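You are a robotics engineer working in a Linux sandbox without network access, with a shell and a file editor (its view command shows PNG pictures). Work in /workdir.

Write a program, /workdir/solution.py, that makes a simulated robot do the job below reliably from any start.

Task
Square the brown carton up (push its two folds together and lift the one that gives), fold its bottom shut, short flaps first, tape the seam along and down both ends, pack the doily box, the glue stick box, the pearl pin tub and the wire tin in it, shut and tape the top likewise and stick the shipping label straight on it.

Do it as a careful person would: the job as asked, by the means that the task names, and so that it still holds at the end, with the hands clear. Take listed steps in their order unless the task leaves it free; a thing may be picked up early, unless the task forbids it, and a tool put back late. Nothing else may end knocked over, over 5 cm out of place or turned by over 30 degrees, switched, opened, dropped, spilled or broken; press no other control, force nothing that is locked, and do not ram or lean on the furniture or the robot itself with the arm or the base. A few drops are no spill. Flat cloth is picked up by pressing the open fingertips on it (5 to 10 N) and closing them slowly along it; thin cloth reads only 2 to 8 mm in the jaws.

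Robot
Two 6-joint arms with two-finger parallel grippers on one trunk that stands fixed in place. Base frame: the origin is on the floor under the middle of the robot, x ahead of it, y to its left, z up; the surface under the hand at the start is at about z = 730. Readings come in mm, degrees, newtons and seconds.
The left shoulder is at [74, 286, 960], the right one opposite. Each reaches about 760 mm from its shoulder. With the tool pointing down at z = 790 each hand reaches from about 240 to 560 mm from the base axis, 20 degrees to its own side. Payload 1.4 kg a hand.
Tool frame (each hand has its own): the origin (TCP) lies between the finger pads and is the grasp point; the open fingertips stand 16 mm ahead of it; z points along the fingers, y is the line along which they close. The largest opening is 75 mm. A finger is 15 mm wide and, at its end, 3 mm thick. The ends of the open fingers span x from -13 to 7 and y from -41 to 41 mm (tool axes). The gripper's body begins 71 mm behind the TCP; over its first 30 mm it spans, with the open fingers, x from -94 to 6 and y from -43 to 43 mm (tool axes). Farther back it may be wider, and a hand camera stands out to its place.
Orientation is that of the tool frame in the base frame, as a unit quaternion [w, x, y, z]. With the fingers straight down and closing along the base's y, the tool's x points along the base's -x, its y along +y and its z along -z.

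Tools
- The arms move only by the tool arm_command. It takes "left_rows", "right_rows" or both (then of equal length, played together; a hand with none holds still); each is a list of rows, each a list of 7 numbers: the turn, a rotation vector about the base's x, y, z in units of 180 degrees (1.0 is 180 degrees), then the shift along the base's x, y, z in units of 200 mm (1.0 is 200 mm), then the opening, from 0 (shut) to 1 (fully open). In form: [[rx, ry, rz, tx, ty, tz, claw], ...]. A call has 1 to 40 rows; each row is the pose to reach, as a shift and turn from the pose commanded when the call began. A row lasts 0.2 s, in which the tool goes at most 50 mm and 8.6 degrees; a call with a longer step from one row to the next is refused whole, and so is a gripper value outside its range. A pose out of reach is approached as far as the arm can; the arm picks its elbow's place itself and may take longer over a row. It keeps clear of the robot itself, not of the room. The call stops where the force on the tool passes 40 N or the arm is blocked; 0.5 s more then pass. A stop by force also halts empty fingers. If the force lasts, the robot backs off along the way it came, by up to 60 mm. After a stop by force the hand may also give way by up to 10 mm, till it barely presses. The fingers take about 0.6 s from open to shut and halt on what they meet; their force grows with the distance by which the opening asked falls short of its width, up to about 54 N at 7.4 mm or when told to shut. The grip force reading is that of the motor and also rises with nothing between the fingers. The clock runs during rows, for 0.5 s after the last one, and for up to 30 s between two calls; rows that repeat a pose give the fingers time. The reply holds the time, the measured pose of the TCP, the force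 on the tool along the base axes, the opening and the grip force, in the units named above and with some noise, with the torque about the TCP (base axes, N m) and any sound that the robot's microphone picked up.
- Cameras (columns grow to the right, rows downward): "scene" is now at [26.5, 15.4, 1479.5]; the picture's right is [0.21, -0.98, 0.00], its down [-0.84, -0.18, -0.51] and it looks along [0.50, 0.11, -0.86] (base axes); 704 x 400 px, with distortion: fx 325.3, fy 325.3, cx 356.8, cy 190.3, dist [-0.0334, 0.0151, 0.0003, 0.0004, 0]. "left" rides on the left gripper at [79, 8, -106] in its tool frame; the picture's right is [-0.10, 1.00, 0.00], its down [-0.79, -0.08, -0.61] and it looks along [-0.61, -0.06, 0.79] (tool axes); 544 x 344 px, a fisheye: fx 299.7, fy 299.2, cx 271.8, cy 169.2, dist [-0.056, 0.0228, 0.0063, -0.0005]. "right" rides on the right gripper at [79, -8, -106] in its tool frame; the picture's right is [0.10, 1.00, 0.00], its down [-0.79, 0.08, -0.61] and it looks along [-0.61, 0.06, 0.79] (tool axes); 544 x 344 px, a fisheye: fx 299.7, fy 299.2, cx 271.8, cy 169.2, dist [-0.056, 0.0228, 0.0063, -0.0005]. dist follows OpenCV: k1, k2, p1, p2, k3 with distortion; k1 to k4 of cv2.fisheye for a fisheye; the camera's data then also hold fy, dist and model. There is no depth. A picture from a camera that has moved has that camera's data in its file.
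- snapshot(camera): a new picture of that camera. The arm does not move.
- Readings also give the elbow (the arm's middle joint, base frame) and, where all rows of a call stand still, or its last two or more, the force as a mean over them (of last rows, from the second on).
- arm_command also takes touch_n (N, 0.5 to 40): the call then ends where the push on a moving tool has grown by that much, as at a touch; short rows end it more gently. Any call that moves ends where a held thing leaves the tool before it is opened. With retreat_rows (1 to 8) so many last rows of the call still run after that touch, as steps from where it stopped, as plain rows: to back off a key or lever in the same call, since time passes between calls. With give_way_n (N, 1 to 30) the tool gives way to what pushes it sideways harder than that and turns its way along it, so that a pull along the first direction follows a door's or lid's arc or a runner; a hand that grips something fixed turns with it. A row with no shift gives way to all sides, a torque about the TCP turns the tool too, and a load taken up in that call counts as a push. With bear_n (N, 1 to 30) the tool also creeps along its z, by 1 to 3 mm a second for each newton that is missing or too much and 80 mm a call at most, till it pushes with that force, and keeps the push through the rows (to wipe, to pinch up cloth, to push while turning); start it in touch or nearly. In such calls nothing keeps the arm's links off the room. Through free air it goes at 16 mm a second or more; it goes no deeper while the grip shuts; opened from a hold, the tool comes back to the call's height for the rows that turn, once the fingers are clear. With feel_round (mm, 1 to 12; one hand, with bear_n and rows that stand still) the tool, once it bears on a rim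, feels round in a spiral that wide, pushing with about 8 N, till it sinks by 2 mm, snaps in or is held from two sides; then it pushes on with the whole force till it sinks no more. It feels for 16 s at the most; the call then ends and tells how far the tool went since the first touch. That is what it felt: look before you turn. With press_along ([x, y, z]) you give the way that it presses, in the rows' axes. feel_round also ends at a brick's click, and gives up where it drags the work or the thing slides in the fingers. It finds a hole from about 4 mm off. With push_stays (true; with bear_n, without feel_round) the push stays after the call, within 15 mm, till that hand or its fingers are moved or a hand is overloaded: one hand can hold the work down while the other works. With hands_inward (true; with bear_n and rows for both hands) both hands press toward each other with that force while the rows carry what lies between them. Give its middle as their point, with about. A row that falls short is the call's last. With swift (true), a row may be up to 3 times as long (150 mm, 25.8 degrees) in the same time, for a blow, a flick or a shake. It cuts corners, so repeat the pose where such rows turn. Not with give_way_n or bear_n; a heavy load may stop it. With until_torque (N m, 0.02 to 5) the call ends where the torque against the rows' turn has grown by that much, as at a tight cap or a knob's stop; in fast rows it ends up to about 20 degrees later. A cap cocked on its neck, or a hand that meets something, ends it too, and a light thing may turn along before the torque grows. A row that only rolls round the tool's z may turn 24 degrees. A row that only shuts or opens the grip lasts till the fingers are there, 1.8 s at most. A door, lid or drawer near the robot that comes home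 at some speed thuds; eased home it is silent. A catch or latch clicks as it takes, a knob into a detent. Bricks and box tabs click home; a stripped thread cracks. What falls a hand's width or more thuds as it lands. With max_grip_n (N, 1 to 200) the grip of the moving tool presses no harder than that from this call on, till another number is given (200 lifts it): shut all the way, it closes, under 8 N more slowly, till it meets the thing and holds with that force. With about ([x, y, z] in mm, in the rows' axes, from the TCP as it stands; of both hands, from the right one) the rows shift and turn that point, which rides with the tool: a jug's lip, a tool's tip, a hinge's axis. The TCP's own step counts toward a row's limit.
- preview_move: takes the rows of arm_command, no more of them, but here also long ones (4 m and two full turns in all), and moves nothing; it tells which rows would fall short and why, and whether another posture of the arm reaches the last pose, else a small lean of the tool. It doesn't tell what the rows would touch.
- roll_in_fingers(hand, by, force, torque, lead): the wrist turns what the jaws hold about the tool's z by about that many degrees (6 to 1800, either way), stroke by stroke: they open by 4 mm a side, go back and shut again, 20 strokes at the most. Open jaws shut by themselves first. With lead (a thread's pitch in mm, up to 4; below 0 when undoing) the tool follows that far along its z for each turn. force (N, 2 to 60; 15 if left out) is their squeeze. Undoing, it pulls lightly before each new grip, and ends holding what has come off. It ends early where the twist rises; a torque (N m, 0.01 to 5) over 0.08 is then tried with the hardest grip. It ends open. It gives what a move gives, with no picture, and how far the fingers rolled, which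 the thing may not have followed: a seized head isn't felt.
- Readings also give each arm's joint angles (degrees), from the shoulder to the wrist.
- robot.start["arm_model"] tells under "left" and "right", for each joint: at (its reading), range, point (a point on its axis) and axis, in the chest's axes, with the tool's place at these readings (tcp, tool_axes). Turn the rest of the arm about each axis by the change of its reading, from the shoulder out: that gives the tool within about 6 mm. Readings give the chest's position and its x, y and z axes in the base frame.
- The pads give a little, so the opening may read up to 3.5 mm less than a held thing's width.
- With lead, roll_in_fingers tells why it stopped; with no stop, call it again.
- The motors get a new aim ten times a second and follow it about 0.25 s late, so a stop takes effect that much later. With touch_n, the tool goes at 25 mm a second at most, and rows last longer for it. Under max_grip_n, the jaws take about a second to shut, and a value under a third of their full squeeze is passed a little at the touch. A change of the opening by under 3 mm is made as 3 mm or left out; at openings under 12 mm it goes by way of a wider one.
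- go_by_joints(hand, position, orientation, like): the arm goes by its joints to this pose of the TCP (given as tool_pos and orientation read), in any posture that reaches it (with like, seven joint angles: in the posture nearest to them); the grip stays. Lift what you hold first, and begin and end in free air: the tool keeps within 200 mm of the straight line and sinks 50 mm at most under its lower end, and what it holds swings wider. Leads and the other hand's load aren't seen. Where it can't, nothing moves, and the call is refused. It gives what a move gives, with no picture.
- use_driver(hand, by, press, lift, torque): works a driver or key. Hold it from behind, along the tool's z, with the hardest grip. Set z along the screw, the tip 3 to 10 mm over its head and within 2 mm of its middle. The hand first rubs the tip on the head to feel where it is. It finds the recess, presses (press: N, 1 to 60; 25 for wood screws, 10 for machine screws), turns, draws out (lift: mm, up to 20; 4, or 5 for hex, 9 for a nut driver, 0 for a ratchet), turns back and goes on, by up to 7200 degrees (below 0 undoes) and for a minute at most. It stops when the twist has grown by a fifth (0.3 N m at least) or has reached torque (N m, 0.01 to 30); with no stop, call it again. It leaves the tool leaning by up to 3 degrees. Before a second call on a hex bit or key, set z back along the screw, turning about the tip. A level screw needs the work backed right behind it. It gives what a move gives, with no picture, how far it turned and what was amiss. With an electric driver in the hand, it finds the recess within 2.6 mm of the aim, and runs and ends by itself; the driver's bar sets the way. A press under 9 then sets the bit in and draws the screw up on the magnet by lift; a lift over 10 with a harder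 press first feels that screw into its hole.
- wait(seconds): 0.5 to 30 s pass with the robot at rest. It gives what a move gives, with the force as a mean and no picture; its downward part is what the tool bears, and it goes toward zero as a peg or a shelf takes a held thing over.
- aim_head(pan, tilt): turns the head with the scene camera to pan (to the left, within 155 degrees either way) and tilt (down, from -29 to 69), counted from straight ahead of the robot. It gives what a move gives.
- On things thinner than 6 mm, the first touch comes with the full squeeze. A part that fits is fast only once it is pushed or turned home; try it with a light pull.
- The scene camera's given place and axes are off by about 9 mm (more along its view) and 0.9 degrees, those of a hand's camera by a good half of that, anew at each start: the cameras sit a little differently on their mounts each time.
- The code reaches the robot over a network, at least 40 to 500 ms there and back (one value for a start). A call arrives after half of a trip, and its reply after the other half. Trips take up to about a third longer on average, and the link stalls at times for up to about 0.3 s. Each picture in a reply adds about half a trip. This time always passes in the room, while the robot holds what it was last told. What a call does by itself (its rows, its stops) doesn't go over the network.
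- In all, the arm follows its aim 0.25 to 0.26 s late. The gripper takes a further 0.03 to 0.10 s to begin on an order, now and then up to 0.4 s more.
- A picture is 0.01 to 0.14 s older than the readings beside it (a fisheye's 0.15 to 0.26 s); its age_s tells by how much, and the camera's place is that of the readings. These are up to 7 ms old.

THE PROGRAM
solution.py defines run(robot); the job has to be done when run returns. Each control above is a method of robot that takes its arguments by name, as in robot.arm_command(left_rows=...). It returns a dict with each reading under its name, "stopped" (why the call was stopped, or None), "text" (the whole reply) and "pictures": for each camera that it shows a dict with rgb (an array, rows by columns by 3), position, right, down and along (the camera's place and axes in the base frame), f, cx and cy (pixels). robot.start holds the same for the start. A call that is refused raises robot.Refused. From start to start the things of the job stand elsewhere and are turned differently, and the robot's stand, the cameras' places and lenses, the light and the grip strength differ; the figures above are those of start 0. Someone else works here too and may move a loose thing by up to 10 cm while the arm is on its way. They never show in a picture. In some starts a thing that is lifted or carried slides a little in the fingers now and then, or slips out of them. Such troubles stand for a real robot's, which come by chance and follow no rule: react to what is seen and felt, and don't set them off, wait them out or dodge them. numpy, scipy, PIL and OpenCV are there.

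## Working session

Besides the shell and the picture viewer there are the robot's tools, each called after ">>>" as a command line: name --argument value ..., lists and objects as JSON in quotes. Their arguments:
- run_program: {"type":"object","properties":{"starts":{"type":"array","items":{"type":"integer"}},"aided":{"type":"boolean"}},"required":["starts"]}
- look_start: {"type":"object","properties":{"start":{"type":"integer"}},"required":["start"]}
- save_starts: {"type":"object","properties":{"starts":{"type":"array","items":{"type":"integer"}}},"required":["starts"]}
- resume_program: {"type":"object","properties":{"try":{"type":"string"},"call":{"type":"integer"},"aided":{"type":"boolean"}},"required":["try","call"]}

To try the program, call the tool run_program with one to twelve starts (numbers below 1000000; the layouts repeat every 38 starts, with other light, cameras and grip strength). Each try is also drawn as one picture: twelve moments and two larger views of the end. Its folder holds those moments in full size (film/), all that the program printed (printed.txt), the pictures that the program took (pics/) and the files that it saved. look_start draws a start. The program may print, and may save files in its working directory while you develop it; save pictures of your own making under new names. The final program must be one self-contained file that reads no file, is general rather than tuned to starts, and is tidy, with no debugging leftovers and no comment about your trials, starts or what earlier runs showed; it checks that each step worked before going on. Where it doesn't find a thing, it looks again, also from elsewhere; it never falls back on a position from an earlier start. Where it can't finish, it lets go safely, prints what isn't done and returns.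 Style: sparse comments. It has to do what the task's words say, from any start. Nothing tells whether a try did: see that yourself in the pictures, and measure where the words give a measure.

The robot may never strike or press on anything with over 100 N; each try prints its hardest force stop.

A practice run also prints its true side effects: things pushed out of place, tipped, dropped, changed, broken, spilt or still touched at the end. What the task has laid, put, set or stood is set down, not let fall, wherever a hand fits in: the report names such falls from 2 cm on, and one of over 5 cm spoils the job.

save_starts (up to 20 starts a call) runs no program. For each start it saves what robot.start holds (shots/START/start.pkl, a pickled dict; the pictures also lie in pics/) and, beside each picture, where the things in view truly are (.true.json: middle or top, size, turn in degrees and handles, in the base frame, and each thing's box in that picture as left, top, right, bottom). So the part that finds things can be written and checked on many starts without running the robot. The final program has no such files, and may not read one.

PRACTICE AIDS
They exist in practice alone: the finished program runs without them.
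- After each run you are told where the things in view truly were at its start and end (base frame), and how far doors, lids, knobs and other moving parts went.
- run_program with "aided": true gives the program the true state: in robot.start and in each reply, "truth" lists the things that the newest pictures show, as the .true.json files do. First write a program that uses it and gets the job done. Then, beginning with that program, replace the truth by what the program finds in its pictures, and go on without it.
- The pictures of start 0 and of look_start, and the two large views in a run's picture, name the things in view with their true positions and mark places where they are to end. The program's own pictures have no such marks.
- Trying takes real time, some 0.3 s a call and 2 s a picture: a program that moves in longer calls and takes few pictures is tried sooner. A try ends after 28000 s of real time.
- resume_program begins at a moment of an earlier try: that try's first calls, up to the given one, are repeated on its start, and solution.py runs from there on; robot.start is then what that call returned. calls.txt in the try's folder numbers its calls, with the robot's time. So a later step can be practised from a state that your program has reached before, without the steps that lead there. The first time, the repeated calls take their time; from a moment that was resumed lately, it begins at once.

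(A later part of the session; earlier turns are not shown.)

>>> run_program --starts '[7000,7001,7002,7003,7004,7005,7006,7007,7008,7009,7010,7011]' --aided true

```text
start 7000: the program ran to its end; ended at 962 s after 539 calls; force stops 0; side effects: none; picture: runs/150_start7000/film.png
truly, at the start (base frame, mm): brown carton middle [356.0, -30.0, 732.0], turned -43.0 degrees; doily box middle [326.0, 211.0, 746.0], turned 2.0 degrees; brown carton inside top [329.0, -58.0, 803.0], turned -43.0 degrees; glue stick box middle [340.0, 405.0, 741.0], turned -35.0 degrees; pearl pin tub middle [587.0, -252.0, 747.0], turned -64.0 degrees; wire tin middle [712.0, -293.0, 743.0], turned 35.0 degrees; shipping label middle [474.0, 318.0, 805.0], turned -86.0 degrees; teal tape gun middle [430.0, -409.0, 759.0], turned 22.0 degrees; brown carton left top flap middle [387.0, 47.0, 738.0], turned to 0.0 degrees (shut 90.0, open 0.0); brown carton left wall middle [334.0, -9.0, 738.0], turned to 2.0 degrees (shut 90.0, open 0.0); brown carton front top flap middle [412.0, 30.0, 732.0], turned to 0.0 degrees (shut 90.0, open 0.0); brown carton left bottom flap middle [281.0, -65.0, 738.0], turned to 0.0 degrees (shut 90.0, open 0.0); label feeder middle [500.0, 320.0, 767.0], turned -86.0 degrees; brown carton front bottom flap middle [300.0, -89.0, 732.0], turned to 0.0 degrees (shut 90.0, open 0.0); brown carton back top flap middle [514.0, -67.0, 741.0], turned to 0.0 degrees (shut 90.0, open 0.0); brown carton right bottom flap middle [427.0, -203.0, 734.0], turned to -0.0 degrees (shut 90.0, open 0.0)
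truly, at the end (base frame, mm): brown carton middle [473.0, -12.0, 777.0], turned -52.0 degrees; shipping label middle [399.0, -66.0, 825.0], turned -141.0 degrees; doily ruffle middle [214.0, 574.0, 769.0], turned 31.0 degrees; ribbon bow middle [320.0, 595.0, 762.0], turned 101.0 degrees; teal tape gun middle [424.0, -412.0, 759.0], turned 22.0 degrees; doily ruffle middle [132.0, 558.0, 769.0], turned -16.0 degrees; label feeder middle [500.0, 320.0, 767.0], turned -86.0 degrees; doily ruffle middle [198.0, 659.0, 769.0], turned -110.0 degrees; pick board middle [206.0, 617.0, 743.0], turned -79.0 degrees; doily ruffle middle [280.0, 675.0, 769.0], turned -63.0 degrees; brown carton back wall middle [364.0, -105.0, 777.0], turned to 92.7 degrees (shut 90.0, open 0.0); brown carton back top flap middle [392.0, -83.0, 823.0], turned to 90.1 degrees (shut 90.0, open 0.0); brown carton right top flap middle [458.0, -112.0, 819.0], turned to 90.0 degrees (shut 90.0, open 0.0); brown carton right wall middle [482.0, -139.0, 777.0], turned to 87.3 degrees (shut 90.0, open 0.0)
truly, parts that move: brown carton left top flap turns from 90 (shut) to 0 (open) degrees: 0 at the start, -5.2 to 97.1 on the way, 89.8 at the end; brown carton left wall turns from 90 (shut) to 0 (open) degrees: 2 at the start, 2 to 135 on the way, 87.3 at the end; brown carton front top flap turns from 90 (shut) to 0 (open) degrees: 0 at the start, -2.1 to 90.4 on the way, 90.2 at the end; brown carton left bottom flap turns from 90 (shut) to 0 (open) degrees: 0 at the start, -5.1 to 97.4 on the way, 89.7 at the end; brown carton front bottom flap turns from 90 (shut) to 0 (open) degrees: 0 at the start, 0 to 90.5 on the way, 90 at the end; brown carton back top flap turns from 90 (shut) to 0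 (open) degrees: 0 at the start, -2.4 to 90.4 on the way, 90.1 at the end; brown carton right bottom flap turns from 90 (shut) to 0 (open) degrees: -0 at the start, -0 to 162.9 on the way, 89.7 at the end; brown carton back bottom flap turns from 90 (shut) to 0 (open) degrees: 0 at the start, -1.7 to 90.4 on the way, 90 at the end
@270 taped [1.0, 1.0, 1.0] 0.3s
  #308 stow:195<pack:241 {'max_grip_n': 200} L [374.2  16.6 762.7] F[-1.5  1.3  1. ] o48.3   {'the left forearm leant on something, up to 5 N': ''}
@484 taped [1.0, 1.0, 1.0] 0.3s
  ~ label 0.0 1.014023545706371
== done call 539 t962 c[473, -12, 777] y-52 t90 bbf=90 btf=90 fbf=90 ftf=90 lbf=90 ltf=90 lw=87 rbf=90 rtf=90 | doily -22,-5,23 y6 t0 | glue -23,51,18 y9 t3 | pearl 1,2,56 y88 t0 | wire -55,-5,52 y-5 t0 | shipping -6,-20,95 y-89 t0

start 7001: the program ran to its end; ended at 974 s after 554 calls; force stops 0; side effects: none; picture: runs/150_start7001/film.png
truly, at the start (base frame, mm): brown carton middle [330.0, -93.0, 732.0], turned -61.0 degrees; doily box middle [431.0, 116.0, 746.0], turned -151.0 degrees; brown carton inside top [296.0, -113.0, 803.0], turned -61.0 degrees; glue stick box middle [339.0, 202.0, 741.0], turned 131.0 degrees; pearl pin tub middle [576.0, -238.0, 747.0], turned -53.0 degrees; wire tin middle [581.0, -337.0, 743.0], turned -138.0 degrees; shipping label middle [546.0, 307.0, 805.0], turned -126.0 degrees; doily ruffle middle [214.0, 504.0, 769.0], turned 31.0 degrees; ribbon bow middle [320.0, 524.0, 762.0], turned 101.0 degrees; teal tape gun middle [436.0, -485.0, 759.0], turned 21.0 degrees; doily ruffle middle [132.0, 488.0, 769.0], turned -16.0 degrees; doily ruffle middle [280.0, 604.0, 769.0], turned -63.0 degrees; doily ruffle middle [198.0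, 588.0, 769.0], turned -110.0 degrees; pick board middle [206.0, 546.0, 743.0], turned -79.0 degrees; doily ruffle middle [115.0, 572.0, 769.0], turned -157.0 degrees; brown carton right bottom flap middle [345.0, -280.0, 734.0], turned to -0.0 degrees (shut 90.0, open 0.0)
truly, at the end (base frame, mm): shipping label middle [408.0, -67.0, 826.0], turned -142.0 degrees; doily ruffle middle [214.0, 504.0, 769.0], turned 31.0 degrees; ribbon bow middle [320.0, 524.0, 762.0], turned 101.0 degrees; doily ruffle middle [132.0, 488.0, 769.0], turned -16.0 degrees; doily ruffle middle [280.0, 604.0, 769.0], turned -63.0 degrees; doily ruffle middle [198.0, 588.0, 769.0], turned -110.0 degrees; pick board middle [206.0, 546.0, 743.0], turned -79.0 degrees; teal tape gun middle [433.0, -486.0, 759.0], turned 21.0 degrees; label feeder middle [567.0, 293.0, 767.0], turned -126.0 degrees; brown carton back wall middle [371.0, -105.0, 777.0], turned to 92.7 degrees (shut 90.0, open 0.0); brown carton back top flap middle [398.0, -82.0, 823.0], turned to 90.1 degrees (shut 90.0, open 0.0); brown carton right top flap middle [465.0, -108.0, 819.0], turned to 89.8 degrees (shut 90.0, open 0.0); brown carton right wall middle [489.0, -135.0, 777.0], turned to 87.3 degrees (shut 90.0, open 0.0)
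truly, parts that move: brown carton right bottom flap turns from 90 (shut) to 0 (open) degrees: -0 at the start, -0 to 159.9 on the way, 89.7 at the end; brown carton left top flap turns from 90 (shut) to 0 (open) degrees: 0 at the start, -5 to 95.7 on the way, 89.8 at the end; brown carton left wall turns from 90 (shut) to 0 (open) degrees: 2 at the start, 2 to 135 on the way, 87.3 at the end; brown carton front top flap turns from 90 (shut) to 0 (open) degrees: 0 at the start, -2 to 90.3 on the way, 90.2 at the end; brown carton left bottom flap turns from 90 (shut) to 0 (open) degrees: 0 at the start, -4.8 to 96.4 on the way, 89.7 at the end; brown carton front bottom flap turns from 90 (shut) to 0 (open) degrees: 0 at the start, 0 to 90.4 on the way, 90 at the end; brown carton back top flap turns from 90 (shut) to 0 (open) degrees: 0 at the start, -0.8 to 90.3 on the way, 90.1 at the end; brown carton back bottom flap turns from 90 (shut) to 0 (open) degrees: 0 at the start, -1.3 to 90.3 on the way, 90 at the end
!! #196 Upset the wire tin has moved confirm:137<take:62
@290 taped [1.0, 1.0, 1.0] 0.3s
@502 taped [1.0, 1.0, 1.0] 0.3s
  ~ label -4.351081848144531 0.9704524469067405
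== done call 554 t974 c[476, -8, 777] y-50 t90 bbf=90 btf=90 fbf=90 ftf=90 lbf=90 ltf=90 lw=87 rbf=90 rtf=90 | doily -22,-9,23 y5 t0 | glue -20,49,18 y6 t0 | pearl 0,-0,56 y20 t0 | wire -58,-8,52 y-11 t0 | shipping -2,-18,96 y88 t0

start 7002: the program ran to its end; ended at 1535 s after 757 calls; force stops 0; side effects: none; picture: runs/150_start7002/film.png
truly, at the start (base frame, mm): brown carton middle [352.0, -16.0, 732.0], turned -63.0 degrees; doily box middle [326.0, 185.0, 746.0], turned 142.0 degrees; brown carton inside top [317.0, -34.0, 803.0], turned -63.0 degrees; glue stick box middle [262.0, 298.0, 741.0], turned -101.0 degrees; pearl pin tub middle [581.0, -236.0, 747.0], turned 35.0 degrees; wire tin middle [682.0, -313.0, 743.0], turned -10.0 degrees; shipping label middle [494.0, 233.0, 805.0], turned -94.0 degrees; teal tape gun middle [485.0, -448.0, 759.0], turned 21.0 degrees; brown carton left wall middle [339.0, 10.0, 738.0], turned to 2.0 degrees (shut 90.0, open 0.0); brown carton left top flap middle [408.0, 46.0, 738.0], turned to 0.0 degrees (shut 90.0, open 0.0); brown carton left bottom flap middle [270.0, -25.0, 738.0], turned to 0.0 degrees (shut 90.0, open 0.0); brown carton front top flap middle [425.0, 21.0, 732.0], turned to 0.0 degrees (shut 90.0, open 0.0); brown carton front bottom flap middle [280.0, -54.0, 732.0], turned to 0.0 degrees (shut 90.0, open 0.0); label feeder middle [520.0, 232.0, 767.0], turned -94.0 degrees; brown carton right bottom flap middle [361.0, -203.0, 734.0], turned to -0.0 degrees (shut 90.0, open 0.0); brown carton back wall middle [416.0, -141.0, 741.0], turned to 178.0 degrees (shut 90.0, open 0.0)
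truly, at the end (base frame, mm): shipping label middle [409.0, -61.0, 825.0], turned -138.0 degrees; doily ruffle middle [249.0, 539.0, 769.0], turned 31.0 degrees; doily ruffle middle [167.0, 523.0, 769.0], turned -16.0 degrees; ribbon bow middle [355.0, 559.0, 762.0], turned 101.0 degrees; doily ruffle middle [233.0, 623.0, 769.0], turned -110.0 degrees; pick board middle [241.0, 581.0, 743.0], turned -79.0 degrees; doily ruffle middle [151.0, 607.0, 769.0], turned -157.0 degrees; doily ruffle middle [316.0, 639.0, 769.0], turned -63.0 degrees; teal tape gun middle [481.0, -447.0, 759.0], turned 23.0 degrees; label feeder middle [520.0, 232.0, 767.0], turned -94.0 degrees; brown carton back wall middle [377.0, -102.0, 777.0], turned to 92.7 degrees (shut 90.0, open 0.0); brown carton back top flap middle [403.0, -78.0, 823.0], turned to 90.2 degrees (shut 90.0, open 0.0); brown carton right top flap middle [471.0, -101.0, 819.0], turned to 90.4 degrees (shut 90.0, open 0.0); brown carton right wall middle [497.0, -126.0, 777.0], turned to 87.3 degrees (shut 90.0, open 0.0)
truly, parts that move: brown carton left wall turns from 90 (shut) to 0 (open) degrees: 2 at the start, 2 to 135 on the way, 87.3 at the end; brown carton left top flap turns from 90 (shut) to 0 (open) degrees: 0 at the start, -5 to 96.9 on the way, 89.9 at the end; brown carton left bottom flap turns from 90 (shut) to 0 (open) degrees: 0 at the start, -4.9 to 98.8 on the way, 89.7 at the end; brown carton front top flap turns from 90 (shut) to 0 (open) degrees: 0 at the start, -1.4 to 90.4 on the way, 90.2 at the end; brown carton front bottom flap turns from 90 (shut) to 0 (open) degrees: 0 at the start, -0.1 to 90.5 on the way, 90 at the end; brown carton right bottom flap turns from 90 (shut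) to 0 (open) degrees: -0 at the start, -0 to 162 on the way, 89.7 at the end; brown carton back wall turns from 90 (shut) to 0 (open) degrees: 178 at the start, 45 to 178 on the way, 92.7 at the end; brown carton back bottom flap turns from 90 (shut) to 0 (open) degrees: 0 at the start, -1.4 to 90.4 on the way, 90 at the end
392 withdraw:38<attempt:18  L [316.9 321.1 775. ] F[-0.5  1.  -1.3] o45.4 R [ 272.8 -431.6  996.6] F[ 0.5 -1.1  0.7] o47.9   {'left hand out of reach, approached as far as the arm can': "row 1 (row 1: the arm would meet the robot's body; short by 12.0 mm and 0.0 degrees)"}
!! #392 Upset row 1 (row 1: the arm would meet the robot's body; short by 12.0 mm and 0.0 degrees) withdraw:38<attempt:18
  #395 withdraw:38<attempt:18  L [316.8 321.1 774.9] F[ 0.3  0.  -0.5] o57.4 R [ 272.8 -431.6  996.6] F[0.3 0.2 1. ] o59.9   {'left hand out of reach, approached as far as the arm can': "row 1 (row 1: the arm would meet the robot's body; short by 8.0 mm and 0.0 degrees)"}
  #396 withdraw:38<attempt:18  L [316.8 321.1 774.9] F[ 0.9 -1.5 -0.1] o57.4 R [ 272.8 -431.6  996.6] F[ 0.4  0.5 -0.2] o59.9   {'left hand out of reach, approached as far as the arm can': "row 1 (row 1: the arm would meet the robot's body; short by 15.0 mm and 0.0 degrees)"}
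!! #396 Upset row 1 (row 1: the arm would meet the robot's body; short by 15.0 mm and 0.0 degrees) withdraw:38<attempt:18
!! #408 Upset the glue stick box has moved confirm:137<drag:111
  #471 stow:191<pack:241 {'touch_n': 8} L [374.6  31.7 770.9] F[-0.2 -0.9  3.4] o39.2   {'the left forearm leant on something, up to 8 N': ''}
  #472 stow:195<pack:241 {'max_grip_n': 200} L [376.   29.9 769.3] F[-0.7 -0.7  1.5] o48.2   {'the left forearm leant on something, up to 8 N': ''}
  #473 stow:197<pack:241  L [350.8  12.  947. ] F[ 1.7 -1.1  0.6] o48.2   {'the left forearm leant on something, up to 4 N': ''}
  #488 stow:187<pack:241  L [375.5 254.8 906.6] F[ 1.6 -0.6 -0.3] o38.4  stopped in row 5 (left hand): the held thing left the tool; the commanded pose is now the measured one 
!! #488 Upset stopped in row 5 (left hand): the held thing left the tool; the commanded pose is now the measured one stow:187<pack:241
  #539 stow:187<pack:241  R [ 461.7 -317.5  781. ] F[-1.  -0.5  0.8] o32.2  stopped in row 1 (right hand): the held thing left the tool; the commanded pose is now the measured one 
!! #539 Upset stopped in row 1 (right hand): the held thing left the tool; the commanded pose is now the measured one stow:187<pack:241
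@703 taped [1.0, 1.0, 1.0] 0.3s
  ~ label -1.3019485473632812 0.9887465373961218
== done call 757 t1534 c[479, 0, 777] y-48 t90 bbf=90 btf=90 fbf=90 ftf=90 lbf=90 ltf=90 lw=87 rbf=90 rtf=90 | doily -27,-14,23 y2 t0 | glue -5,44,18 y1 t180 | pearl -2,-8,56 y-59 t0 | wire -54,-10,52 y-89 t0 | shipping -5,-21,95 y-90 t0

start 7003: the program ran to its end; ended at 945 s after 536 calls; force stops 0; side effects: none; picture: runs/150_start7003/film.png
truly, at the start (base frame, mm): brown carton middle [304.0, 9.0, 732.0], turned -79.0 degrees; doily box middle [423.0, 225.0, 746.0], turned -44.0 degrees; brown carton inside top [265.0, 1.0, 803.0], turned -79.0 degrees; glue stick box middle [331.0, 340.0, 741.0], turned 8.0 degrees; pearl pin tub middle [543.0, -206.0, 747.0], turned 149.0 degrees; wire tin middle [677.0, -305.0, 743.0], turned -165.0 degrees; shipping label middle [479.0, 343.0, 805.0], turned -90.0 degrees; teal tape gun middle [436.0, -415.0, 759.0], turned 21.0 degrees; brown carton left top flap middle [374.0, 53.0, 738.0], turned to 0.0 degrees (shut 90.0, open 0.0); brown carton left wall middle [298.0, 39.0, 738.0], turned to 2.0 degrees (shut 90.0, open 0.0); label feeder middle [505.0, 343.0, 767.0], turned -90.0 degrees; brown carton front top flap middle [383.0, 25.0, 732.0], turned to 0.0 degrees (shut 90.0, open 0.0); brown carton left bottom flap middle [222.0, 24.0, 738.0], turned to 0.0 degrees (shut 90.0, open 0.0); brown carton front bottom flap middle [224.0, -7.0, 732.0], turned to 0.0 degrees (shut 90.0, open 0.0); brown carton right bottom flap middle [260.0, -173.0, 734.0], turned to -0.0 degrees (shut 90.0, open 0.0); brown carton right wall middle [336.0, -158.0, 734.0], turned to 2.0 degrees (shut 90.0, open 0.0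)
truly, at the end (base frame, mm): brown carton middle [478.0, -6.0, 777.0], turned -48.0 degrees; shipping label middle [410.0, -67.0, 826.0], turned -140.0 degrees; doily ruffle middle [214.0, 574.0, 769.0], turned 31.0 degrees; ribbon bow middle [320.0, 595.0, 762.0], turned 101.0 degrees; doily ruffle middle [132.0, 558.0, 769.0], turned -16.0 degrees; teal tape gun middle [437.0, -414.0, 759.0], turned 23.0 degrees; label feeder middle [505.0, 344.0, 767.0], turned -90.0 degrees; doily ruffle middle [198.0, 659.0, 769.0], turned -110.0 degrees; pick board middle [206.0, 617.0, 743.0], turned -79.0 degrees; doily ruffle middle [280.0, 675.0, 769.0], turned -63.0 degrees; brown carton back wall middle [375.0, -107.0, 777.0], turned to 92.7 degrees (shut 90.0, open 0.0); brown carton back top flap middle [402.0, -83.0, 823.0], turned to 90.1 degrees (shut 90.0, open 0.0); brown carton right top flap middle [470.0, -107.0, 819.0], turned to 89.9 degrees (shut 90.0, open 0.0); brown carton right wall middle [495.0, -133.0, 777.0], turned to 87.3 degrees (shut 90.0, open 0.0)
truly, parts that move: brown carton left top flap turns from 90 (shut) to 0 (open) degrees: 0 at the start, -5.1 to 97.7 on the way, 89.8 at the end; brown carton left wall turns from 90 (shut) to 0 (open) degrees: 2 at the start, 2 to 135 on the way, 87.3 at the end; brown carton front top flap turns from 90 (shut) to 0 (open) degrees: 0 at the start, -1.3 to 90.3 on the way, 90.2 at the end; brown carton left bottom flap turns from 90 (shut) to 0 (open) degrees: 0 at the start, -4.8 to 97.1 on the way, 89.7 at the end; brown carton front bottom flap turns from 90 (shut) to 0 (open) degrees: 0 at the start, -0.7 to 90.4 on the way, 90 at the end; brown carton right bottom flap turns from 90 (shut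) to 0 (open) degrees: -0 at the start, -0 to 158.8 on the way, 89.7 at the end; brown carton right wall turns from 90 (shut) to 0 (open) degrees: 2 at the start, 2 to 91.6 on the way, 87.3 at the end; brown carton back bottom flap turns from 90 (shut) to 0 (open) degrees: 0 at the start, -1.4 to 90.3 on the way, 90 at the end
@259 taped [1.0, 1.0, 1.0] 0.3s
@482 taped [1.0, 1.0, 1.0] 0.3s
  ~ label -3.5035324096679688 1.0024238227146813
== done call 536 t945 c[478, -6, 777] y-48 t90 bbf=90 btf=90 fbf=90 ftf=90 lbf=90 ltf=90 lw=87 rbf=90 rtf=90 | doily -23,-11,23 y4 t0 | glue 4,48,18 y6 t0 | pearl -3,-4,56 y53 t0 | wire -57,-9,52 y-11 t0 | shipping -4,-20,96 y88 t0

start 7004: the program ran to its end; ended at 979 s after 566 calls; force stops 0; side effects: none; picture: runs/150_start7004/film.png
truly, at the start (base frame, mm): brown carton middle [352.0, -94.0, 732.0], turned -71.0 degrees; doily box middle [457.0, 192.0, 746.0], turned 98.0 degrees; brown carton inside top [315.0, -108.0, 803.0], turned -71.0 degrees; glue stick box middle [370.0, 343.0, 741.0], turned -96.0 degrees; pearl pin tub middle [611.0, -205.0, 747.0], turned -66.0 degrees; wire tin middle [634.0, -303.0, 743.0], turned -72.0 degrees; shipping label middle [537.0, 329.0, 805.0], turned -108.0 degrees; brown carton back wall middle [398.0, -227.0, 741.0], turned to 178.0 degrees (shut 90.0, open 0.0); brown carton back bottom flap middle [321.0, -253.0, 741.0], turned to 0.0 degrees (shut 90.0, open 0.0); brown carton back top flap middle [475.0, -200.0, 741.0], turned to 0.0 degrees (shut 90.0, open 0.0); brown carton front bottom flap middle [275.0, -121.0, 732.0], turned to 0.0 degrees (shut 90.0, open 0.0); brown carton left wall middle [342.0, -66.0, 738.0], turned to 2.0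 degrees (shut 90.0, open 0.0); brown carton front top flap middle [429.0, -68.0, 732.0], turned to 0.0 degrees (shut 90.0, open 0.0); brown carton left bottom flap middle [269.0, -92.0, 738.0], turned to 0.0 degrees (shut 90.0, open 0.0); teal tape gun middle [435.0, -413.0, 759.0], turned 18.0 degrees; brown carton left top flap middle [415.0, -41.0, 738.0], turned to 0.0 degrees (shut 90.0, open 0.0)
truly, at the end (base frame, mm): brown carton middle [477.0, -15.0, 777.0], turned -55.0 degrees; shipping label middle [402.0, -66.0, 825.0], turned -145.0 degrees; doily ruffle middle [214.0, 574.0, 769.0], turned 31.0 degrees; ribbon bow middle [320.0, 595.0, 762.0], turned 101.0 degrees; doily ruffle middle [132.0, 558.0, 769.0], turned -16.0 degrees; teal tape gun middle [433.0, -413.0, 759.0], turned 18.0 degrees; doily ruffle middle [198.0, 659.0, 769.0], turned -110.0 degrees; pick board middle [206.0, 617.0, 743.0], turned -79.0 degrees; doily ruffle middle [280.0, 675.0, 769.0], turned -63.0 degrees; label feeder middle [562.0, 321.0, 767.0], turned -108.0 degrees; brown carton back wall middle [363.0, -102.0, 777.0], turned to 92.6 degrees (shut 90.0, open 0.0); brown carton right top flap middle [457.0, -113.0, 819.0], turned to 89.9 degrees (shut 90.0, open 0.0); brown carton back top flap middle [392.0, -82.0, 823.0], turned to 90.1 degrees (shut 90.0, open 0.0); brown carton right wall middle [479.0, -142.0, 777.0], turned to 87.4 degrees (shut 90.0, open 0.0)
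truly, parts that move: brown carton back wall turns from 90 (shut) to 0 (open) degrees: 178 at the start, 45 to 178 on the way, 92.6 at the end; brown carton back bottom flap turns from 90 (shut) to 0 (open) degrees: 0 at the start, -1.8 to 90.4 on the way, 90 at the end; brown carton back top flap turns from 90 (shut) to 0 (open) degrees: 0 at the start, -1.8 to 90.4 on the way, 90.1 at the end; brown carton front bottom flap turns from 90 (shut) to 0 (open) degrees: 0 at the start, -0.1 to 90.5 on the way, 90 at the end; brown carton left wall turns from 90 (shut) to 0 (open) degrees: 2 at the start, 2 to 135 on the way, 87.4 at the end; brown carton front top flap turns from 90 (shut) to 0 (open) degrees: 0 at the start, -2.8 to 90.3 on the way, 90.2 at the end; brown carton left bottom flap turns from 90 (shut) to 0 (open) degrees: 0 at the start, -4.8 to 98.6 on the way, 89.7 at the end; brown carton left top flap turns from 90 (shut) to 0 (open) degrees: 0 at the start, -5.6 to 95.8 on the way, 89.8 at the end
  #137 crease_right:258<shut:272 {'max_grip_n': 200} R [ 481.2 -122.1  873. ] F[-1.1  0.3  2.8] o16.4  stopped in row 5 (right hand): the held thing left the tool; the commanded pose is now the measured one 
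@275 taped [1.0, 1.0, 1.0] 0.3s
@500 taped [1.0, 1.0, 1.0] 0.3s
  ~ label -1.9414825439453125 1.026258079409049
  #545 take_gun:95<return_gun:252  R [ 451.5 -474.7  827. ] F[-0.6 -1.1 -0.9] o0.0  stopped in row 5 (right hand): the held thing left the tool; the commanded pose is now the measured one 
!! #545 Upset stopped in row 5 (right hand): the held thing left the tool; the commanded pose is now the measured one take_gun:95<return_gun:252
== done call 566 t979 c[477, -15, 777] y-55 t90 bbf=90 btf=90 fbf=90 ftf=90 lbf=90 ltf=90 lw=87 rbf=90 rtf=90 | doily -20,-3,23 y9 t0 | glue -19,55,18 y8 t0 | pearl -1,3,56 y68 t0 | wire -58,-7,52 y-33 t0 | shipping -4,-19,95 y-90 t0

start 7005: the program ran to its end; ended at 1166 s after 555 calls; force stops 0; side effects: none; picture: runs/150_start7005/film.png
truly, at the start (base frame, mm): brown carton middle [412.0, -67.0, 732.0], turned -62.0 degrees; doily box middle [299.0, 249.0, 746.0], turned -45.0 degrees; brown carton inside top [377.0, -85.0, 803.0], turned -62.0 degrees; glue stick box middle [485.0, 130.0, 741.0], turned -23.0 degrees; pearl pin tub middle [684.0, -189.0, 747.0], turned -91.0 degrees; wire tin middle [700.0, -291.0, 743.0], turned -65.0 degrees; shipping label middle [604.0, 332.0, 805.0], turned -95.0 degrees; brown carton back bottom flap middle [404.0, -228.0, 741.0], turned to 0.0 degrees (shut 90.0, open 0.0); brown carton front bottom flap middle [340.0, -104.0, 732.0], turned to 0.0 degrees (shut 90.0, open 0.0); brown carton left bottom flap middle [329.0, -76.0, 738.0], turned to 0.0 degrees (shut 90.0, open 0.0); doily ruffle middle [202.0, 558.0, 769.0], turned -16.0 degrees; doily ruffle middle [285.0, 574.0, 769.0], turned 31.0 degrees; brown carton back wall middle [476.0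, -191.0, 741.0], turned to 178.0 degrees (shut 90.0, open 0.0); brown carton left wall middle [398.0, -40.0, 738.0], turned to 2.0 degrees (shut 90.0, open 0.0); ribbon bow middle [390.0, 595.0, 762.0], turned 101.0 degrees; doily ruffle middle [186.0, 643.0, 769.0], turned -157.0 degrees
truly, at the end (base frame, mm): brown carton middle [473.0, -11.0, 777.0], turned -51.0 degrees; glue stick box middle [438.0, -15.0, 748.0], turned -50.0 degrees; shipping label middle [402.0, -67.0, 826.0], turned -140.0 degrees; doily ruffle middle [285.0, 574.0, 769.0], turned 31.0 degrees; doily ruffle middle [202.0, 558.0, 769.0], turned -16.0 degrees; ribbon bow middle [390.0, 595.0, 762.0], turned 101.0 degrees; doily ruffle middle [268.0, 659.0, 769.0], turned -110.0 degrees; doily ruffle middle [186.0, 643.0, 769.0], turned -157.0 degrees; pick board middle [277.0, 617.0, 743.0], turned -79.0 degrees; doily ruffle middle [351.0, 675.0, 769.0], turned -63.0 degrees; teal tape gun middle [503.0, -400.0, 759.0], turned 23.0 degrees; brown carton back wall middle [366.0, -105.0, 777.0], turned to 92.7 degrees (shut 90.0, open 0.0); brown carton back top flap middle [393.0, -83.0, 823.0], turned to 90.1 degrees (shut 90.0, open 0.0); brown carton right top flap middle [460.0, -111.0, 819.0], turned to 90.7 degrees (shut 90.0, open 0.0); brown carton right wall middle [483.0, -138.0, 777.0], turned to 87.3 degrees (shut 90.0, open 0.0); label feeder middle [630.0, 330.0, 767.0], turned -95.0 degrees
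truly, parts that move: brown carton back bottom flap turns from 90 (shut) to 0 (open) degrees: 0 at the start, -1.3 to 90.3 on the way, 90 at the end; brown carton front bottom flap turns from 90 (shut) to 0 (open) degrees: 0 at the start, -0.1 to 90.5 on the way, 90 at the end; brown carton left bottom flap turns from 90 (shut) to 0 (open) degrees: 0 at the start, -4.8 to 96.5 on the way, 89.7 at the end; brown carton back wall turns from 90 (shut) to 0 (open) degrees: 178 at the start, 45 to 178 on the way, 92.7 at the end; brown carton left wall turns from 90 (shut) to 0 (open) degrees: 2 at the start, 2 to 135 on the way, 87.3 at the end; brown carton left top flap turns from 90 (shut) to 0 (open) degrees: 0 at the start, -5.2 to 95.9 on the way, 89.9 at the end; brown carton front top flap turns from 90 (shut) to 0 (open) degrees: 0 at the start, -1.3 to 90.3 on the way, 90.2 at the end; brown carton back top flap turns from 90 (shut) to 0 (open) degrees: 0 at the start, -0.7 to 90.4 on the way, 90.1 at the end
@286 taped [1.0, 1.0, 1.0] 0.3s
@502 taped [1.0, 1.0, 1.0] 0.3s
  ~ label 0.0 1.0122345337026777
== done call 555 t1165 c[473, -11, 777] y-51 t90 bbf=90 btf=90 fbf=90 ftf=90 lbf=90 ltf=90 lw=87 rbf=90 rtf=91 | doily -20,-8,23 y6 t0 | glue -22,42,18 y1 t0 | pearl -2,1,56 y41 t0 | wire -56,-6,52 y62 t0 | shipping -5,-19,96 y-89 t0

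start 7006: the program ran to its end; ended at 1469 s after 731 calls; force stops 0; side effects: none; picture: runs/150_start7006/film.png
truly, at the start (base frame, mm): brown carton middle [391.0, 30.0, 732.0], turned -103.0 degrees; doily box middle [601.0, 159.0, 746.0], turned 122.0 degrees; brown carton inside top [352.0, 39.0, 803.0], turned -103.0 degrees; glue stick box middle [646.0, 314.0, 741.0], turned 145.0 degrees; pearl pin tub middle [481.0, -271.0, 747.0], turned -106.0 degrees; wire tin middle [466.0, -406.0, 743.0], turned 82.0 degrees; shipping label middle [776.0, 184.0, 805.0], turned -132.0 degrees; teal tape gun middle [216.0, -301.0, 759.0], turned -22.0 degrees; doily ruffle middle [688.0, 602.0, 769.0], turned -61.0 degrees; brown carton right top flap middle [427.0, -153.0, 734.0], turned to -0.0 degrees (shut 90.0, open 0.0); brown carton right wall middle [351.0, -136.0, 734.0], turned to 2.0 degrees (shut 90.0, open 0.0); brown carton back top flap middle [437.0, -125.0, 741.0], turned to 0.0 degrees (shut 90.0, open 0.0); brown carton right bottom flap middle [276.0, -117.0, 734.0], turned to -0.0 degrees (shut 90.0, open 0.0)
truly, at the end (base frame, mm): brown carton middle [481.0, -7.0, 777.0], turned -50.0 degrees; brown carton inside top [426.0, -54.0, 738.0], turned -50.0 degrees; shipping label middle [409.0, -64.0, 826.0], turned -138.0 degrees; teal tape gun middle [296.0, -341.0, 759.0], turned 63.0 degrees; brown carton back wall middle [376.0, -105.0, 777.0], turned to 92.7 degrees (shut 90.0, open 0.0); brown carton back top flap middle [403.0, -82.0, 823.0], turned to 90.2 degrees (shut 90.0, open 0.0); brown carton right top flap middle [470.0, -108.0, 818.0], turned to 91.4 degrees (shut 90.0, open 0.0);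 brown carton right wall middle [494.0, -134.0, 777.0], turned to 87.3 degrees (shut 90.0, open 0.0)
truly, parts that move: brown carton right top flap turns from 90 (shut) to 0 (open) degrees: -0 at the start, -0.9 to 161.3 on the way, 91.4 at the end; brown carton right wall turns from 90 (shut) to 0 (open) degrees: 2 at the start, 2 to 135 on the way, 87.3 at the end; brown carton back top flap turns from 90 (shut) to 0 (open) degrees: 0 at the start, -0.7 to 90.4 on the way, 90.2 at the end; brown carton right bottom flap turns from 90 (shut) to 0 (open) degrees: -0 at the start, -0 to 158.6 on the way, 89.7 at the end; brown carton left bottom flap turns from 90 (shut) to 0 (open) degrees: 0 at the start, -4.8 to 97.2 on the way, 89.7 at the end; brown carton back wall turns from 90 (shut) to 0 (open) degrees: 178 at the start, 45 to 178 on the way, 92.7 at the end; brown carton back bottom flap turns from 90 (shut) to 0 (open) degrees: 0 at the start, -1.2 to 90.3 on the way, 90 at the end; brown carton front bottom flap turns from 90 (shut) to 0 (open) degrees: 0 at the start, 0 to 90.5 on the way, 90 at the end
!! #225 Upset the tape gun has moved confirm:137<take_gun:82
!! #248 Upset the tape gun has moved confirm:137<take_gun:82
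!! #275 Upset the gun's handle isn't in the fingers take_gun:90<park:168
!! #304 Upset the gun's handle isn't in the fingers take_gun:90<park:168
!! #333 Upset the gun's handle isn't in the fingers take_gun:90<park:168
@465 taped [1.0, 1.0, 1.0] 0.3s
!! #494 Upset the glue stick box has moved confirm:137<take:62
  #512 stow:191<pack:241 {'touch_n': 8} L [379.6  11.2 764.8] F[ 0.6 -1.6  3.1] o39.4   {'the left forearm leant on something, up to 5 N': ''}
  #513 stow:195<pack:241 {'max_grip_n': 200} L [379.9  10.7 764.6] F[-1.2  0.2  1.6] o48.4   {'the left forearm leant on something, up to 5 N': ''}
@692 taped [1.0, 1.0, 1.0] 0.3s
  ~ label 0.6510604023933411 1.0171975992613111
== done call 731 t1467 c[481, -7, 777] y-50 t90 bbf=90 btf=90 fbf=90 ftf=90 lbf=90 ltf=90 lw=87 rbf=90 rtf=91 | doily -25,-8,23 y3 t0 | glue -19,50,18 y4 t0 | pearl -2,-3,56 y-78 t0 | wire -55,-7,52 y84 t0 | shipping -6,-20,96 y-88 t0

start 7007: the program ran to its end; ended at 1049 s after 629 calls; force stops 0; side effects: none; picture: runs/150_start7007/film.png
truly, at the start (base frame, mm): brown carton middle [344.0, -55.0, 732.0], turned -79.0 degrees; doily box middle [384.0, 159.0, 746.0], turned -24.0 degrees; brown carton inside top [305.0, -62.0, 803.0], turned -79.0 degrees; glue stick box middle [213.0, 169.0, 741.0], turned -135.0 degrees; pearl pin tub middle [554.0, -174.0, 747.0], turned -58.0 degrees; wire tin middle [647.0, -261.0, 743.0], turned 137.0 degrees; shipping label middle [553.0, 342.0, 805.0], turned -74.0 degrees; teal tape gun middle [436.0, -399.0, 759.0], turned 25.0 degrees; brown carton left wall middle [338.0, -25.0, 738.0], turned to 2.0 degrees (shut 90.0, open 0.0); brown carton left top flap middle [414.0, -11.0, 738.0], turned to 0.0 degrees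 (shut 90.0, open 0.0); brown carton left bottom flap middle [262.0, -40.0, 738.0], turned to 0.0 degrees (shut 90.0, open 0.0); brown carton front top flap middle [424.0, -40.0, 732.0], turned to 0.0 degrees (shut 90.0, open 0.0); brown carton front bottom flap middle [264.0, -70.0, 732.0], turned to 0.0 degrees (shut 90.0, open 0.0); brown carton right bottom flap middle [299.0, -236.0, 734.0], turned to -0.0 degrees (shut 90.0, open 0.0); brown carton right wall middle [375.0, -222.0, 734.0], turned to 2.0 degrees (shut 90.0, open 0.0); brown carton back bottom flap middle [290.0, -207.0, 741.0], turned to 0.0 degrees (shut 90.0, open 0.0)
truly, at the end (base frame, mm): brown carton middle [477.0, -8.0, 777.0], turned -50.0 degrees; shipping label middle [405.0, -67.0, 826.0], turned -141.0 degrees; doily ruffle middle [214.0, 574.0, 769.0], turned 31.0 degrees; ribbon bow middle [320.0, 595.0, 762.0], turned 101.0 degrees; doily ruffle middle [132.0, 558.0, 769.0], turned -16.0 degrees; teal tape gun middle [435.0, -401.0, 759.0], turned 25.0 degrees; doily ruffle middle [198.0, 659.0, 769.0], turned -110.0 degrees; pick board middle [206.0, 617.0, 743.0], turned -79.0 degrees; doily ruffle middle [280.0, 675.0, 769.0], turned -63.0 degrees; label feeder middle [578.0, 349.0, 767.0], turned -74.0 degrees; brown carton back wall middle [371.0, -105.0, 777.0], turned to 92.7 degrees (shut 90.0, open 0.0); brown carton back top flap middle [398.0, -82.0, 823.0], turned to 90.1 degrees (shut 90.0, open 0.0); brown carton right top flap middle [465.0, -108.0, 819.0], turned to 89.9 degrees (shut 90.0, open 0.0); brown carton right wall middle [489.0, -134.0, 777.0], turned to 87.3 degrees (shut 90.0, open 0.0)
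truly, parts that move: brown carton left wall turns from 90 (shut) to 0 (open) degrees: 2 at the start, 2 to 135 on the way, 87.3 at the end; brown carton left top flap turns from 90 (shut) to 0 (open) degrees: 0 at the start, -5.8 to 96.6 on the way, 89.8 at the end; brown carton left bottom flap turns from 90 (shut) to 0 (open) degrees: 0 at the start, -5.2 to 98.7 on the way, 89.7 at the end; brown carton front top flap turns from 90 (shut) to 0 (open) degrees: 0 at the start, -1.4 to 90.3 on the way, 90.2 at the end; brown carton front bottom flap turns from 90 (shut) to 0 (open) degrees: 0 at the start, -0.3 to 90.5 on the way, 90 at the end; brown carton right bottom flap turns from 90 (shut) to 0 (open) degrees: -0 at the start, -0 to 163.7 on the way, 89.7 at the end; brown carton right wall turns from 90 (shut) to 0 (open) degrees: 2 at the start, 2 to 91.6 on the way, 87.3 at the end; brown carton back bottom flap turns from 90 (shut) to 0 (open) degrees: 0 at the start, -1.3 to 90.4 on the way, 90 at the end
!! #186 Upset the glue stick box has moved confirm:137<take:62
@352 taped [1.0, 1.0, 1.0] 0.3s
  #389 stow:191<pack:241 {'touch_n': 8} L [377.1  21.3 769.3] F[-1.8  1.1  4.8] o39.3   {'the left forearm leant on something, up to 6 N': ''}
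  #390 stow:195<pack:241 {'max_grip_n': 200} L [378.8  19.6 768.1] F[-1.3  1.   1. ] o48.3   {'the left forearm leant on something, up to 6 N': ''}
@577 taped [1.0, 1.0, 1.0] 0.3s
  ~ label -1.432098388671875 1.007213758079409
== done call 629 t1049 c[477, -8, 777] y-50 t90 bbf=90 btf=90 fbf=90 ftf=90 lbf=90 ltf=90 lw=87 rbf=90 rtf=90 | doily -22,-8,23 y5 t0 | glue -16,49,18 y5 t0 | pearl 1,-2,56 y68 t0 | wire -54,-7,52 y-56 t0 | shipping -4,-21,96 y89 t0

start 7008: the program ran to its end; ended at 1013 s after 579 calls; force stops 0; side effects: none; picture: runs/150_start7008/film.png
truly, at the start (base frame, mm): brown carton middle [391.0, -15.0, 732.0], turned -64.0 degrees; doily box middle [280.0, 210.0, 746.0], turned -43.0 degrees; brown carton inside top [355.0, -33.0, 803.0], turned -64.0 degrees; glue stick box middle [380.0, 414.0, 741.0], turned -90.0 degrees; pearl pin tub middle [664.0, -210.0, 747.0], turned 4.0 degrees; wire tin middle [773.0, -369.0, 743.0], turned 49.0 degrees; shipping label middle [484.0, 299.0, 805.0], turned -97.0 degrees; brown carton left top flap middle [447.0, 46.0, 738.0], turned to 0.0 degrees (shut 90.0, open 0.0); label feeder middle [510.0, 295.0, 767.0], turned -97.0 degrees; brown carton left wall middle [378.0, 12.0, 738.0], turned to 2.0 degrees (shut 90.0, open 0.0); teal tape gun middle [507.0, -414.0, 759.0], turned 17.0 degrees; brown carton front top flap middle [464.0, 21.0, 732.0], turned to 0.0 degrees (shut 90.0, open 0.0); brown carton left bottom flap middle [308.0, -22.0, 738.0], turned to 0.0 degrees (shut 90.0, open 0.0); brown carton front bottom flap middle [318.0, -51.0, 732.0], turned to 0.0 degrees (shut 90.0, open 0.0); brown carton right bottom flap middle [396.0, -202.0, 734.0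], turned to -0.0 degrees (shut 90.0, open 0.0); brown carton back bottom flap middle [380.0, -177.0, 741.0], turned to 0.0 degrees (shut 90.0, open 0.0)
truly, at the end (base frame, mm): brown carton middle [471.0, -16.0, 777.0], turned -57.0 degrees; shipping label middle [393.0, -69.0, 826.0], turned -149.0 degrees; doily ruffle middle [285.0, 574.0, 769.0], turned 31.0 degrees; doily ruffle middle [202.0, 558.0, 769.0], turned -16.0 degrees; ribbon bow middle [390.0, 595.0, 762.0], turned 101.0 degrees; doily ruffle middle [268.0, 659.0, 769.0], turned -110.0 degrees; doily ruffle middle [186.0, 643.0, 769.0], turned -157.0 degrees; pick board middle [277.0, 617.0, 743.0], turned -79.0 degrees; doily ruffle middle [351.0, 675.0, 769.0], turned -63.0 degrees; label feeder middle [510.0, 296.0, 767.0], turned -97.0 degrees; teal tape gun middle [506.0, -414.0, 759.0], turned 17.0 degrees; brown carton right top flap middle [448.0, -114.0, 819.0], turned to 89.9 degrees (shut 90.0, open 0.0); brown carton back wall middle [355.0, -100.0, 777.0], turned to 92.7 degrees (shut 90.0, open 0.0); brown carton back top flap middle [385.0, -81.0, 823.0], turned to 90.2 degrees (shut 90.0, open 0.0); brown carton right wall middle [469.0, -143.0, 777.0], turned to 87.3 degrees (shut 90.0, open 0.0)
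truly, parts that move: brown carton left top flap turns from 90 (shut) to 0 (open) degrees: 0 at the start, -4.8 to 96.5 on the way, 89.9 at the end; brown carton left wall turns from 90 (shut) to 0 (open) degrees: 2 at the start, 2 to 135 on the way, 87.3 at the end; brown carton front top flap turns from 90 (shut) to 0 (open) degrees: 0 at the start, -1.3 to 90.3 on the way, 90.2 at the end; brown carton left bottom flap turns from 90 (shut) to 0 (open) degrees: 0 at the start, -5 to 97.6 on the way, 89.7 at the end; brown carton front bottom flap turns from 90 (shut) to 0 (open) degrees: 0 at the start, 0 to 90.4 on the way, 90 at the end; brown carton right bottom flap turns from 90 (shut) to 0 (open) degrees: -0 at the start, -0 to 159.1 on the way, 89.7 at the end; brown carton back bottom flap turns from 90 (shut) to 0 (open) degrees: 0 at the start, -1.4 to 90.3 on the way, 90 at the end; brown carton back top flap turns from 90 (shut) to 0 (open) degrees: 0 at the start, -1.5 to 90.3 on the way, 90.2 at the end
!! #228 Upset the tape doesn't unwind tape:192<tape_seam:191
@301 taped [1.0, 1.0, 1.0] 0.3s
@528 taped [1.0, 1.0, 1.0] 0.3s
  ~ label -3.215484619140625 0.9968836565096952
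== done call 579 t1013 c[471, -16, 777] y-57 t90 bbf=90 btf=90 fbf=90 ftf=90 lbf=90 ltf=90 lw=87 rbf=90 rtf=90 | doily -17,-8,23 y8 t0 | glue -20,50,18 y10 t0 | pearl 1,2,56 y-40 t0 | wire -52,-7,52 y-87 t0 | shipping -1,-23,96 y88 t0

start 7009: the program ran to its end; ended at 1139 s after 574 calls; force stops 0; side effects: none; picture: runs/150_start7009/film.png
truly, at the start (base frame, mm): brown carton middle [326.0, -56.0, 732.0], turned -95.0 degrees; doily box middle [404.0, 209.0, 746.0], turned 165.0 degrees; brown carton inside top [286.0, -53.0, 803.0], turned -95.0 degrees; glue stick box middle [352.0, 323.0, 741.0], turned 35.0 degrees; pearl pin tub middle [585.0, -191.0, 747.0], turned -76.0 degrees; wire tin middle [650.0, -298.0, 743.0], turned -76.0 degrees; shipping label middle [537.0, 341.0, 805.0], turned -106.0 degrees; teal tape gun middle [426.0, -393.0, 759.0], turned 20.0 degrees; brown carton left wall middle [328.0, -26.0, 738.0], turned to 2.0 degrees (shut 90.0, open 0.0); brown carton left top flap middle [406.0, -32.0, 738.0], turned to 0.0 degrees (shut 90.0, open 0.0); brown carton left bottom flap middle [251.0, -19.0, 738.0], turned to 0.0 degrees (shut 90.0, open 0.0); brown carton front top flap middle [407.0, -62.0, 732.0], turned to 0.0 degrees (shut 90.0, open 0.0); brown carton front bottom flap middle [245.0, -49.0, 732.0], turned to 0.0 degrees (shut 90.0, open 0.0); label feeder middle [562.0, 334.0, 767.0], turned -106.0 degrees; brown carton right top flap middle [389.0, -232.0, 734.0], turned to -0.0 degrees (shut 90.0, open 0.0); brown carton right wall middle [312.0, -225.0, 734.0], turned to 2.0 degrees (shut 90.0, open 0.0)
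truly, at the end (base frame, mm): brown carton middle [479.0, -11.0, 777.0], turned -51.0 degrees; shipping label middle [405.0, -67.0, 825.0], turned -139.0 degrees; doily ruffle middle [214.0, 574.0, 769.0], turned 31.0 degrees; ribbon bow middle [320.0, 595.0, 762.0], turned 101.0 degrees; doily ruffle middle [132.0, 558.0, 769.0], turned -16.0 degrees; teal tape gun middle [426.0, -395.0, 759.0], turned 20.0 degrees; pick board middle [206.0, 617.0, 743.0], turned -79.0 degrees; doily ruffle middle [198.0, 659.0, 769.0], turned -110.0 degrees; doily ruffle middle [280.0, 675.0, 769.0], turned -63.0 degrees; label feeder middle [562.0, 334.0, 767.0], turned -106.0 degrees; brown carton back wall middle [370.0, -106.0, 777.0], turned to 92.7 degrees (shut 90.0, open 0.0); brown carton back top flap middle [398.0, -84.0, 823.0], turned to 90.1 degrees (shut 90.0, open 0.0); brown carton right top flap middle [465.0, -111.0, 818.0], turned to 91.2 degrees (shut 90.0, open 0.0); brown carton right wall middle [488.0, -138.0, 777.0], turned to 87.3 degrees (shut 90.0, open 0.0)
truly, parts that move: brown carton left wall turns from 90 (shut) to 0 (open) degrees: 2 at the start, 2 to 135 on the way, 87.3 at the end; brown carton left top flap turns from 90 (shut) to 0 (open) degrees: 0 at the start, -5.4 to 96.9 on the way, 89.8 at the end; brown carton left bottom flap turns from 90 (shut) to 0 (open) degrees: 0 at the start, -5.2 to 98 on the way, 89.7 at the end; brown carton front top flap turns from 90 (shut) to 0 (open) degrees: 0 at the start, -2.4 to 90.4 on the way, 90.2 at the end; brown carton front bottom flap turns from 90 (shut) to 0 (open) degrees: 0 at the start, -0.4 to 90.5 on the way, 90 at the end; brown carton right top flap turns from 90 (shut) to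 0 (open) degrees: -0 at the start, -0 to 161.1 on the way, 91.2 at the end; brown carton right wall turns from 90 (shut) to 0 (open) degrees: 2 at the start, 2 to 89.9 on the way, 87.3 at the end; brown carton right bottom flap turns from 90 (shut) to 0 (open) degrees: -0 at the start, -0 to 162.2 on the way, 89.7 at the end
@291 taped [1.0, 1.0, 1.0] 0.3s
@518 taped [1.0, 1.0, 1.0] 0.3s
  ~ label 2.2025980949401855 1.0144852262234534
== done call 574 t1138 c[479, -11, 777] y-51 t90 bbf=90 btf=90 fbf=90 ftf=90 lbf=90 ltf=90 lw=87 rbf=90 rtf=91 | doily -19,-8,23 y7 t0 | glue -21,51,18 y10 t0 | pearl 1,-1,56 y42 t0 | wire -53,-9,52 y36 t0 | shipping -6,-21,95 y-88 t0

start 7010: the program ran to its end; ended at 1227 s after 576 calls; force stops 0; side effects: none; picture: runs/150_start7010/film.png
truly, at the start (base frame, mm): brown carton middle [345.0, -151.0, 732.0], turned -86.0 degrees; doily box middle [376.0, 83.0, 746.0], turned 55.0 degrees; brown carton inside top [306.0, -154.0, 803.0], turned -86.0 degrees; glue stick box middle [221.0, 193.0, 741.0], turned 18.0 degrees; pearl pin tub middle [570.0, -269.0, 747.0], turned -36.0 degrees; wire tin middle [655.0, -322.0, 743.0], turned -121.0 degrees; shipping label middle [506.0, 264.0, 805.0], turned -94.0 degrees; brown carton back wall middle [355.0, -290.0, 741.0], turned to 178.0 degrees (shut 90.0, open 0.0); brown carton left wall middle [343.0, -121.0, 738.0], turned to 2.0 degrees (shut 90.0, open 0.0); brown carton back bottom flap middle [274.0, -296.0, 741.0], turned to 0.0 degrees (shut 90.0, open 0.0); brown carton front bottom flap middle [264.0, -157.0, 732.0], turned to 0.0 degrees (shut 90.0, open 0.0); brown carton left bottom flap middle [266.0, -126.0, 738.0], turned to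 0.0 degrees (shut 90.0, open 0.0); brown carton back top flap middle [437.0, -285.0, 741.0], turned to 0.0 degrees (shut 90.0, open 0.0); brown carton front top flap middle [427.0, -145.0, 732.0], turned to 0.0 degrees (shut 90.0, open 0.0); brown carton left top flap middle [421.0, -115.0, 738.0], turned to 0.0 degrees (shut 90.0, open 0.0); teal tape gun middle [445.0, -474.0, 759.0], turned 25.0 degrees
truly, at the end (base frame, mm): brown carton middle [471.0, -6.0, 777.0], turned -51.0 degrees; shipping label middle [397.0, -63.0, 825.0], turned -140.0 degrees; doily ruffle middle [214.0, 504.0, 769.0], turned 31.0 degrees; ribbon bow middle [320.0, 524.0, 762.0], turned 101.0 degrees; doily ruffle middle [132.0, 488.0, 769.0], turned -16.0 degrees; doily ruffle middle [280.0, 604.0, 769.0], turned -63.0 degrees; doily ruffle middle [198.0, 588.0, 769.0], turned -110.0 degrees; pick board middle [206.0, 546.0, 743.0], turned -79.0 degrees; teal tape gun middle [443.0, -472.0, 759.0], turned 27.0 degrees; label feeder middle [532.0, 262.0, 767.0], turned -94.0 degrees; brown carton back wall middle [364.0, -102.0, 777.0], turned to 92.7 degrees (shut 90.0, open 0.0); brown carton back top flap middle [391.0, -79.0, 823.0], turned to 90.1 degrees (shut 90.0, open 0.0); brown carton right top flap middle [458.0, -106.0, 819.0], turned to 90.3 degrees (shut 90.0, open 0.0); brown carton right wall middle [481.0, -133.0, 777.0], turned to 87.3 degrees (shut 90.0, open 0.0)
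truly, parts that move: brown carton back wall turns from 90 (shut) to 0 (open) degrees: 178 at the start, 45 to 178 on the way, 92.7 at the end; brown carton left wall turns from 90 (shut) to 0 (open) degrees: 2 at the start, 2 to 135 on the way, 87.3 at the end; brown carton back bottom flap turns from 90 (shut) to 0 (open) degrees: 0 at the start, -1.3 to 90.4 on the way, 90 at the end; brown carton front bottom flap turns from 90 (shut) to 0 (open) degrees: 0 at the start, 0 to 90.5 on the way, 90 at the end; brown carton left bottom flap turns from 90 (shut) to 0 (open) degrees: 0 at the start, -5.3 to 98.1 on the way, 89.7 at the end; brown carton back top flap turns from 90 (shut) to 0 (open) degrees: 0 at the start, -1.1 to 90.4 on the way, 90.1 at the end; brown carton front top flap turns from 90 (shut) to 0 (open) degrees: 0 at the start, -1.3 to 90.3 on the way, 90.1 at the end; brown carton left top flap turns from 90 (shut) to 0 (open) degrees: 0 at the start, -5.3 to 95.5 on the way, 89.8 at the end
@283 taped [1.0, 1.0, 1.0] 0.3s
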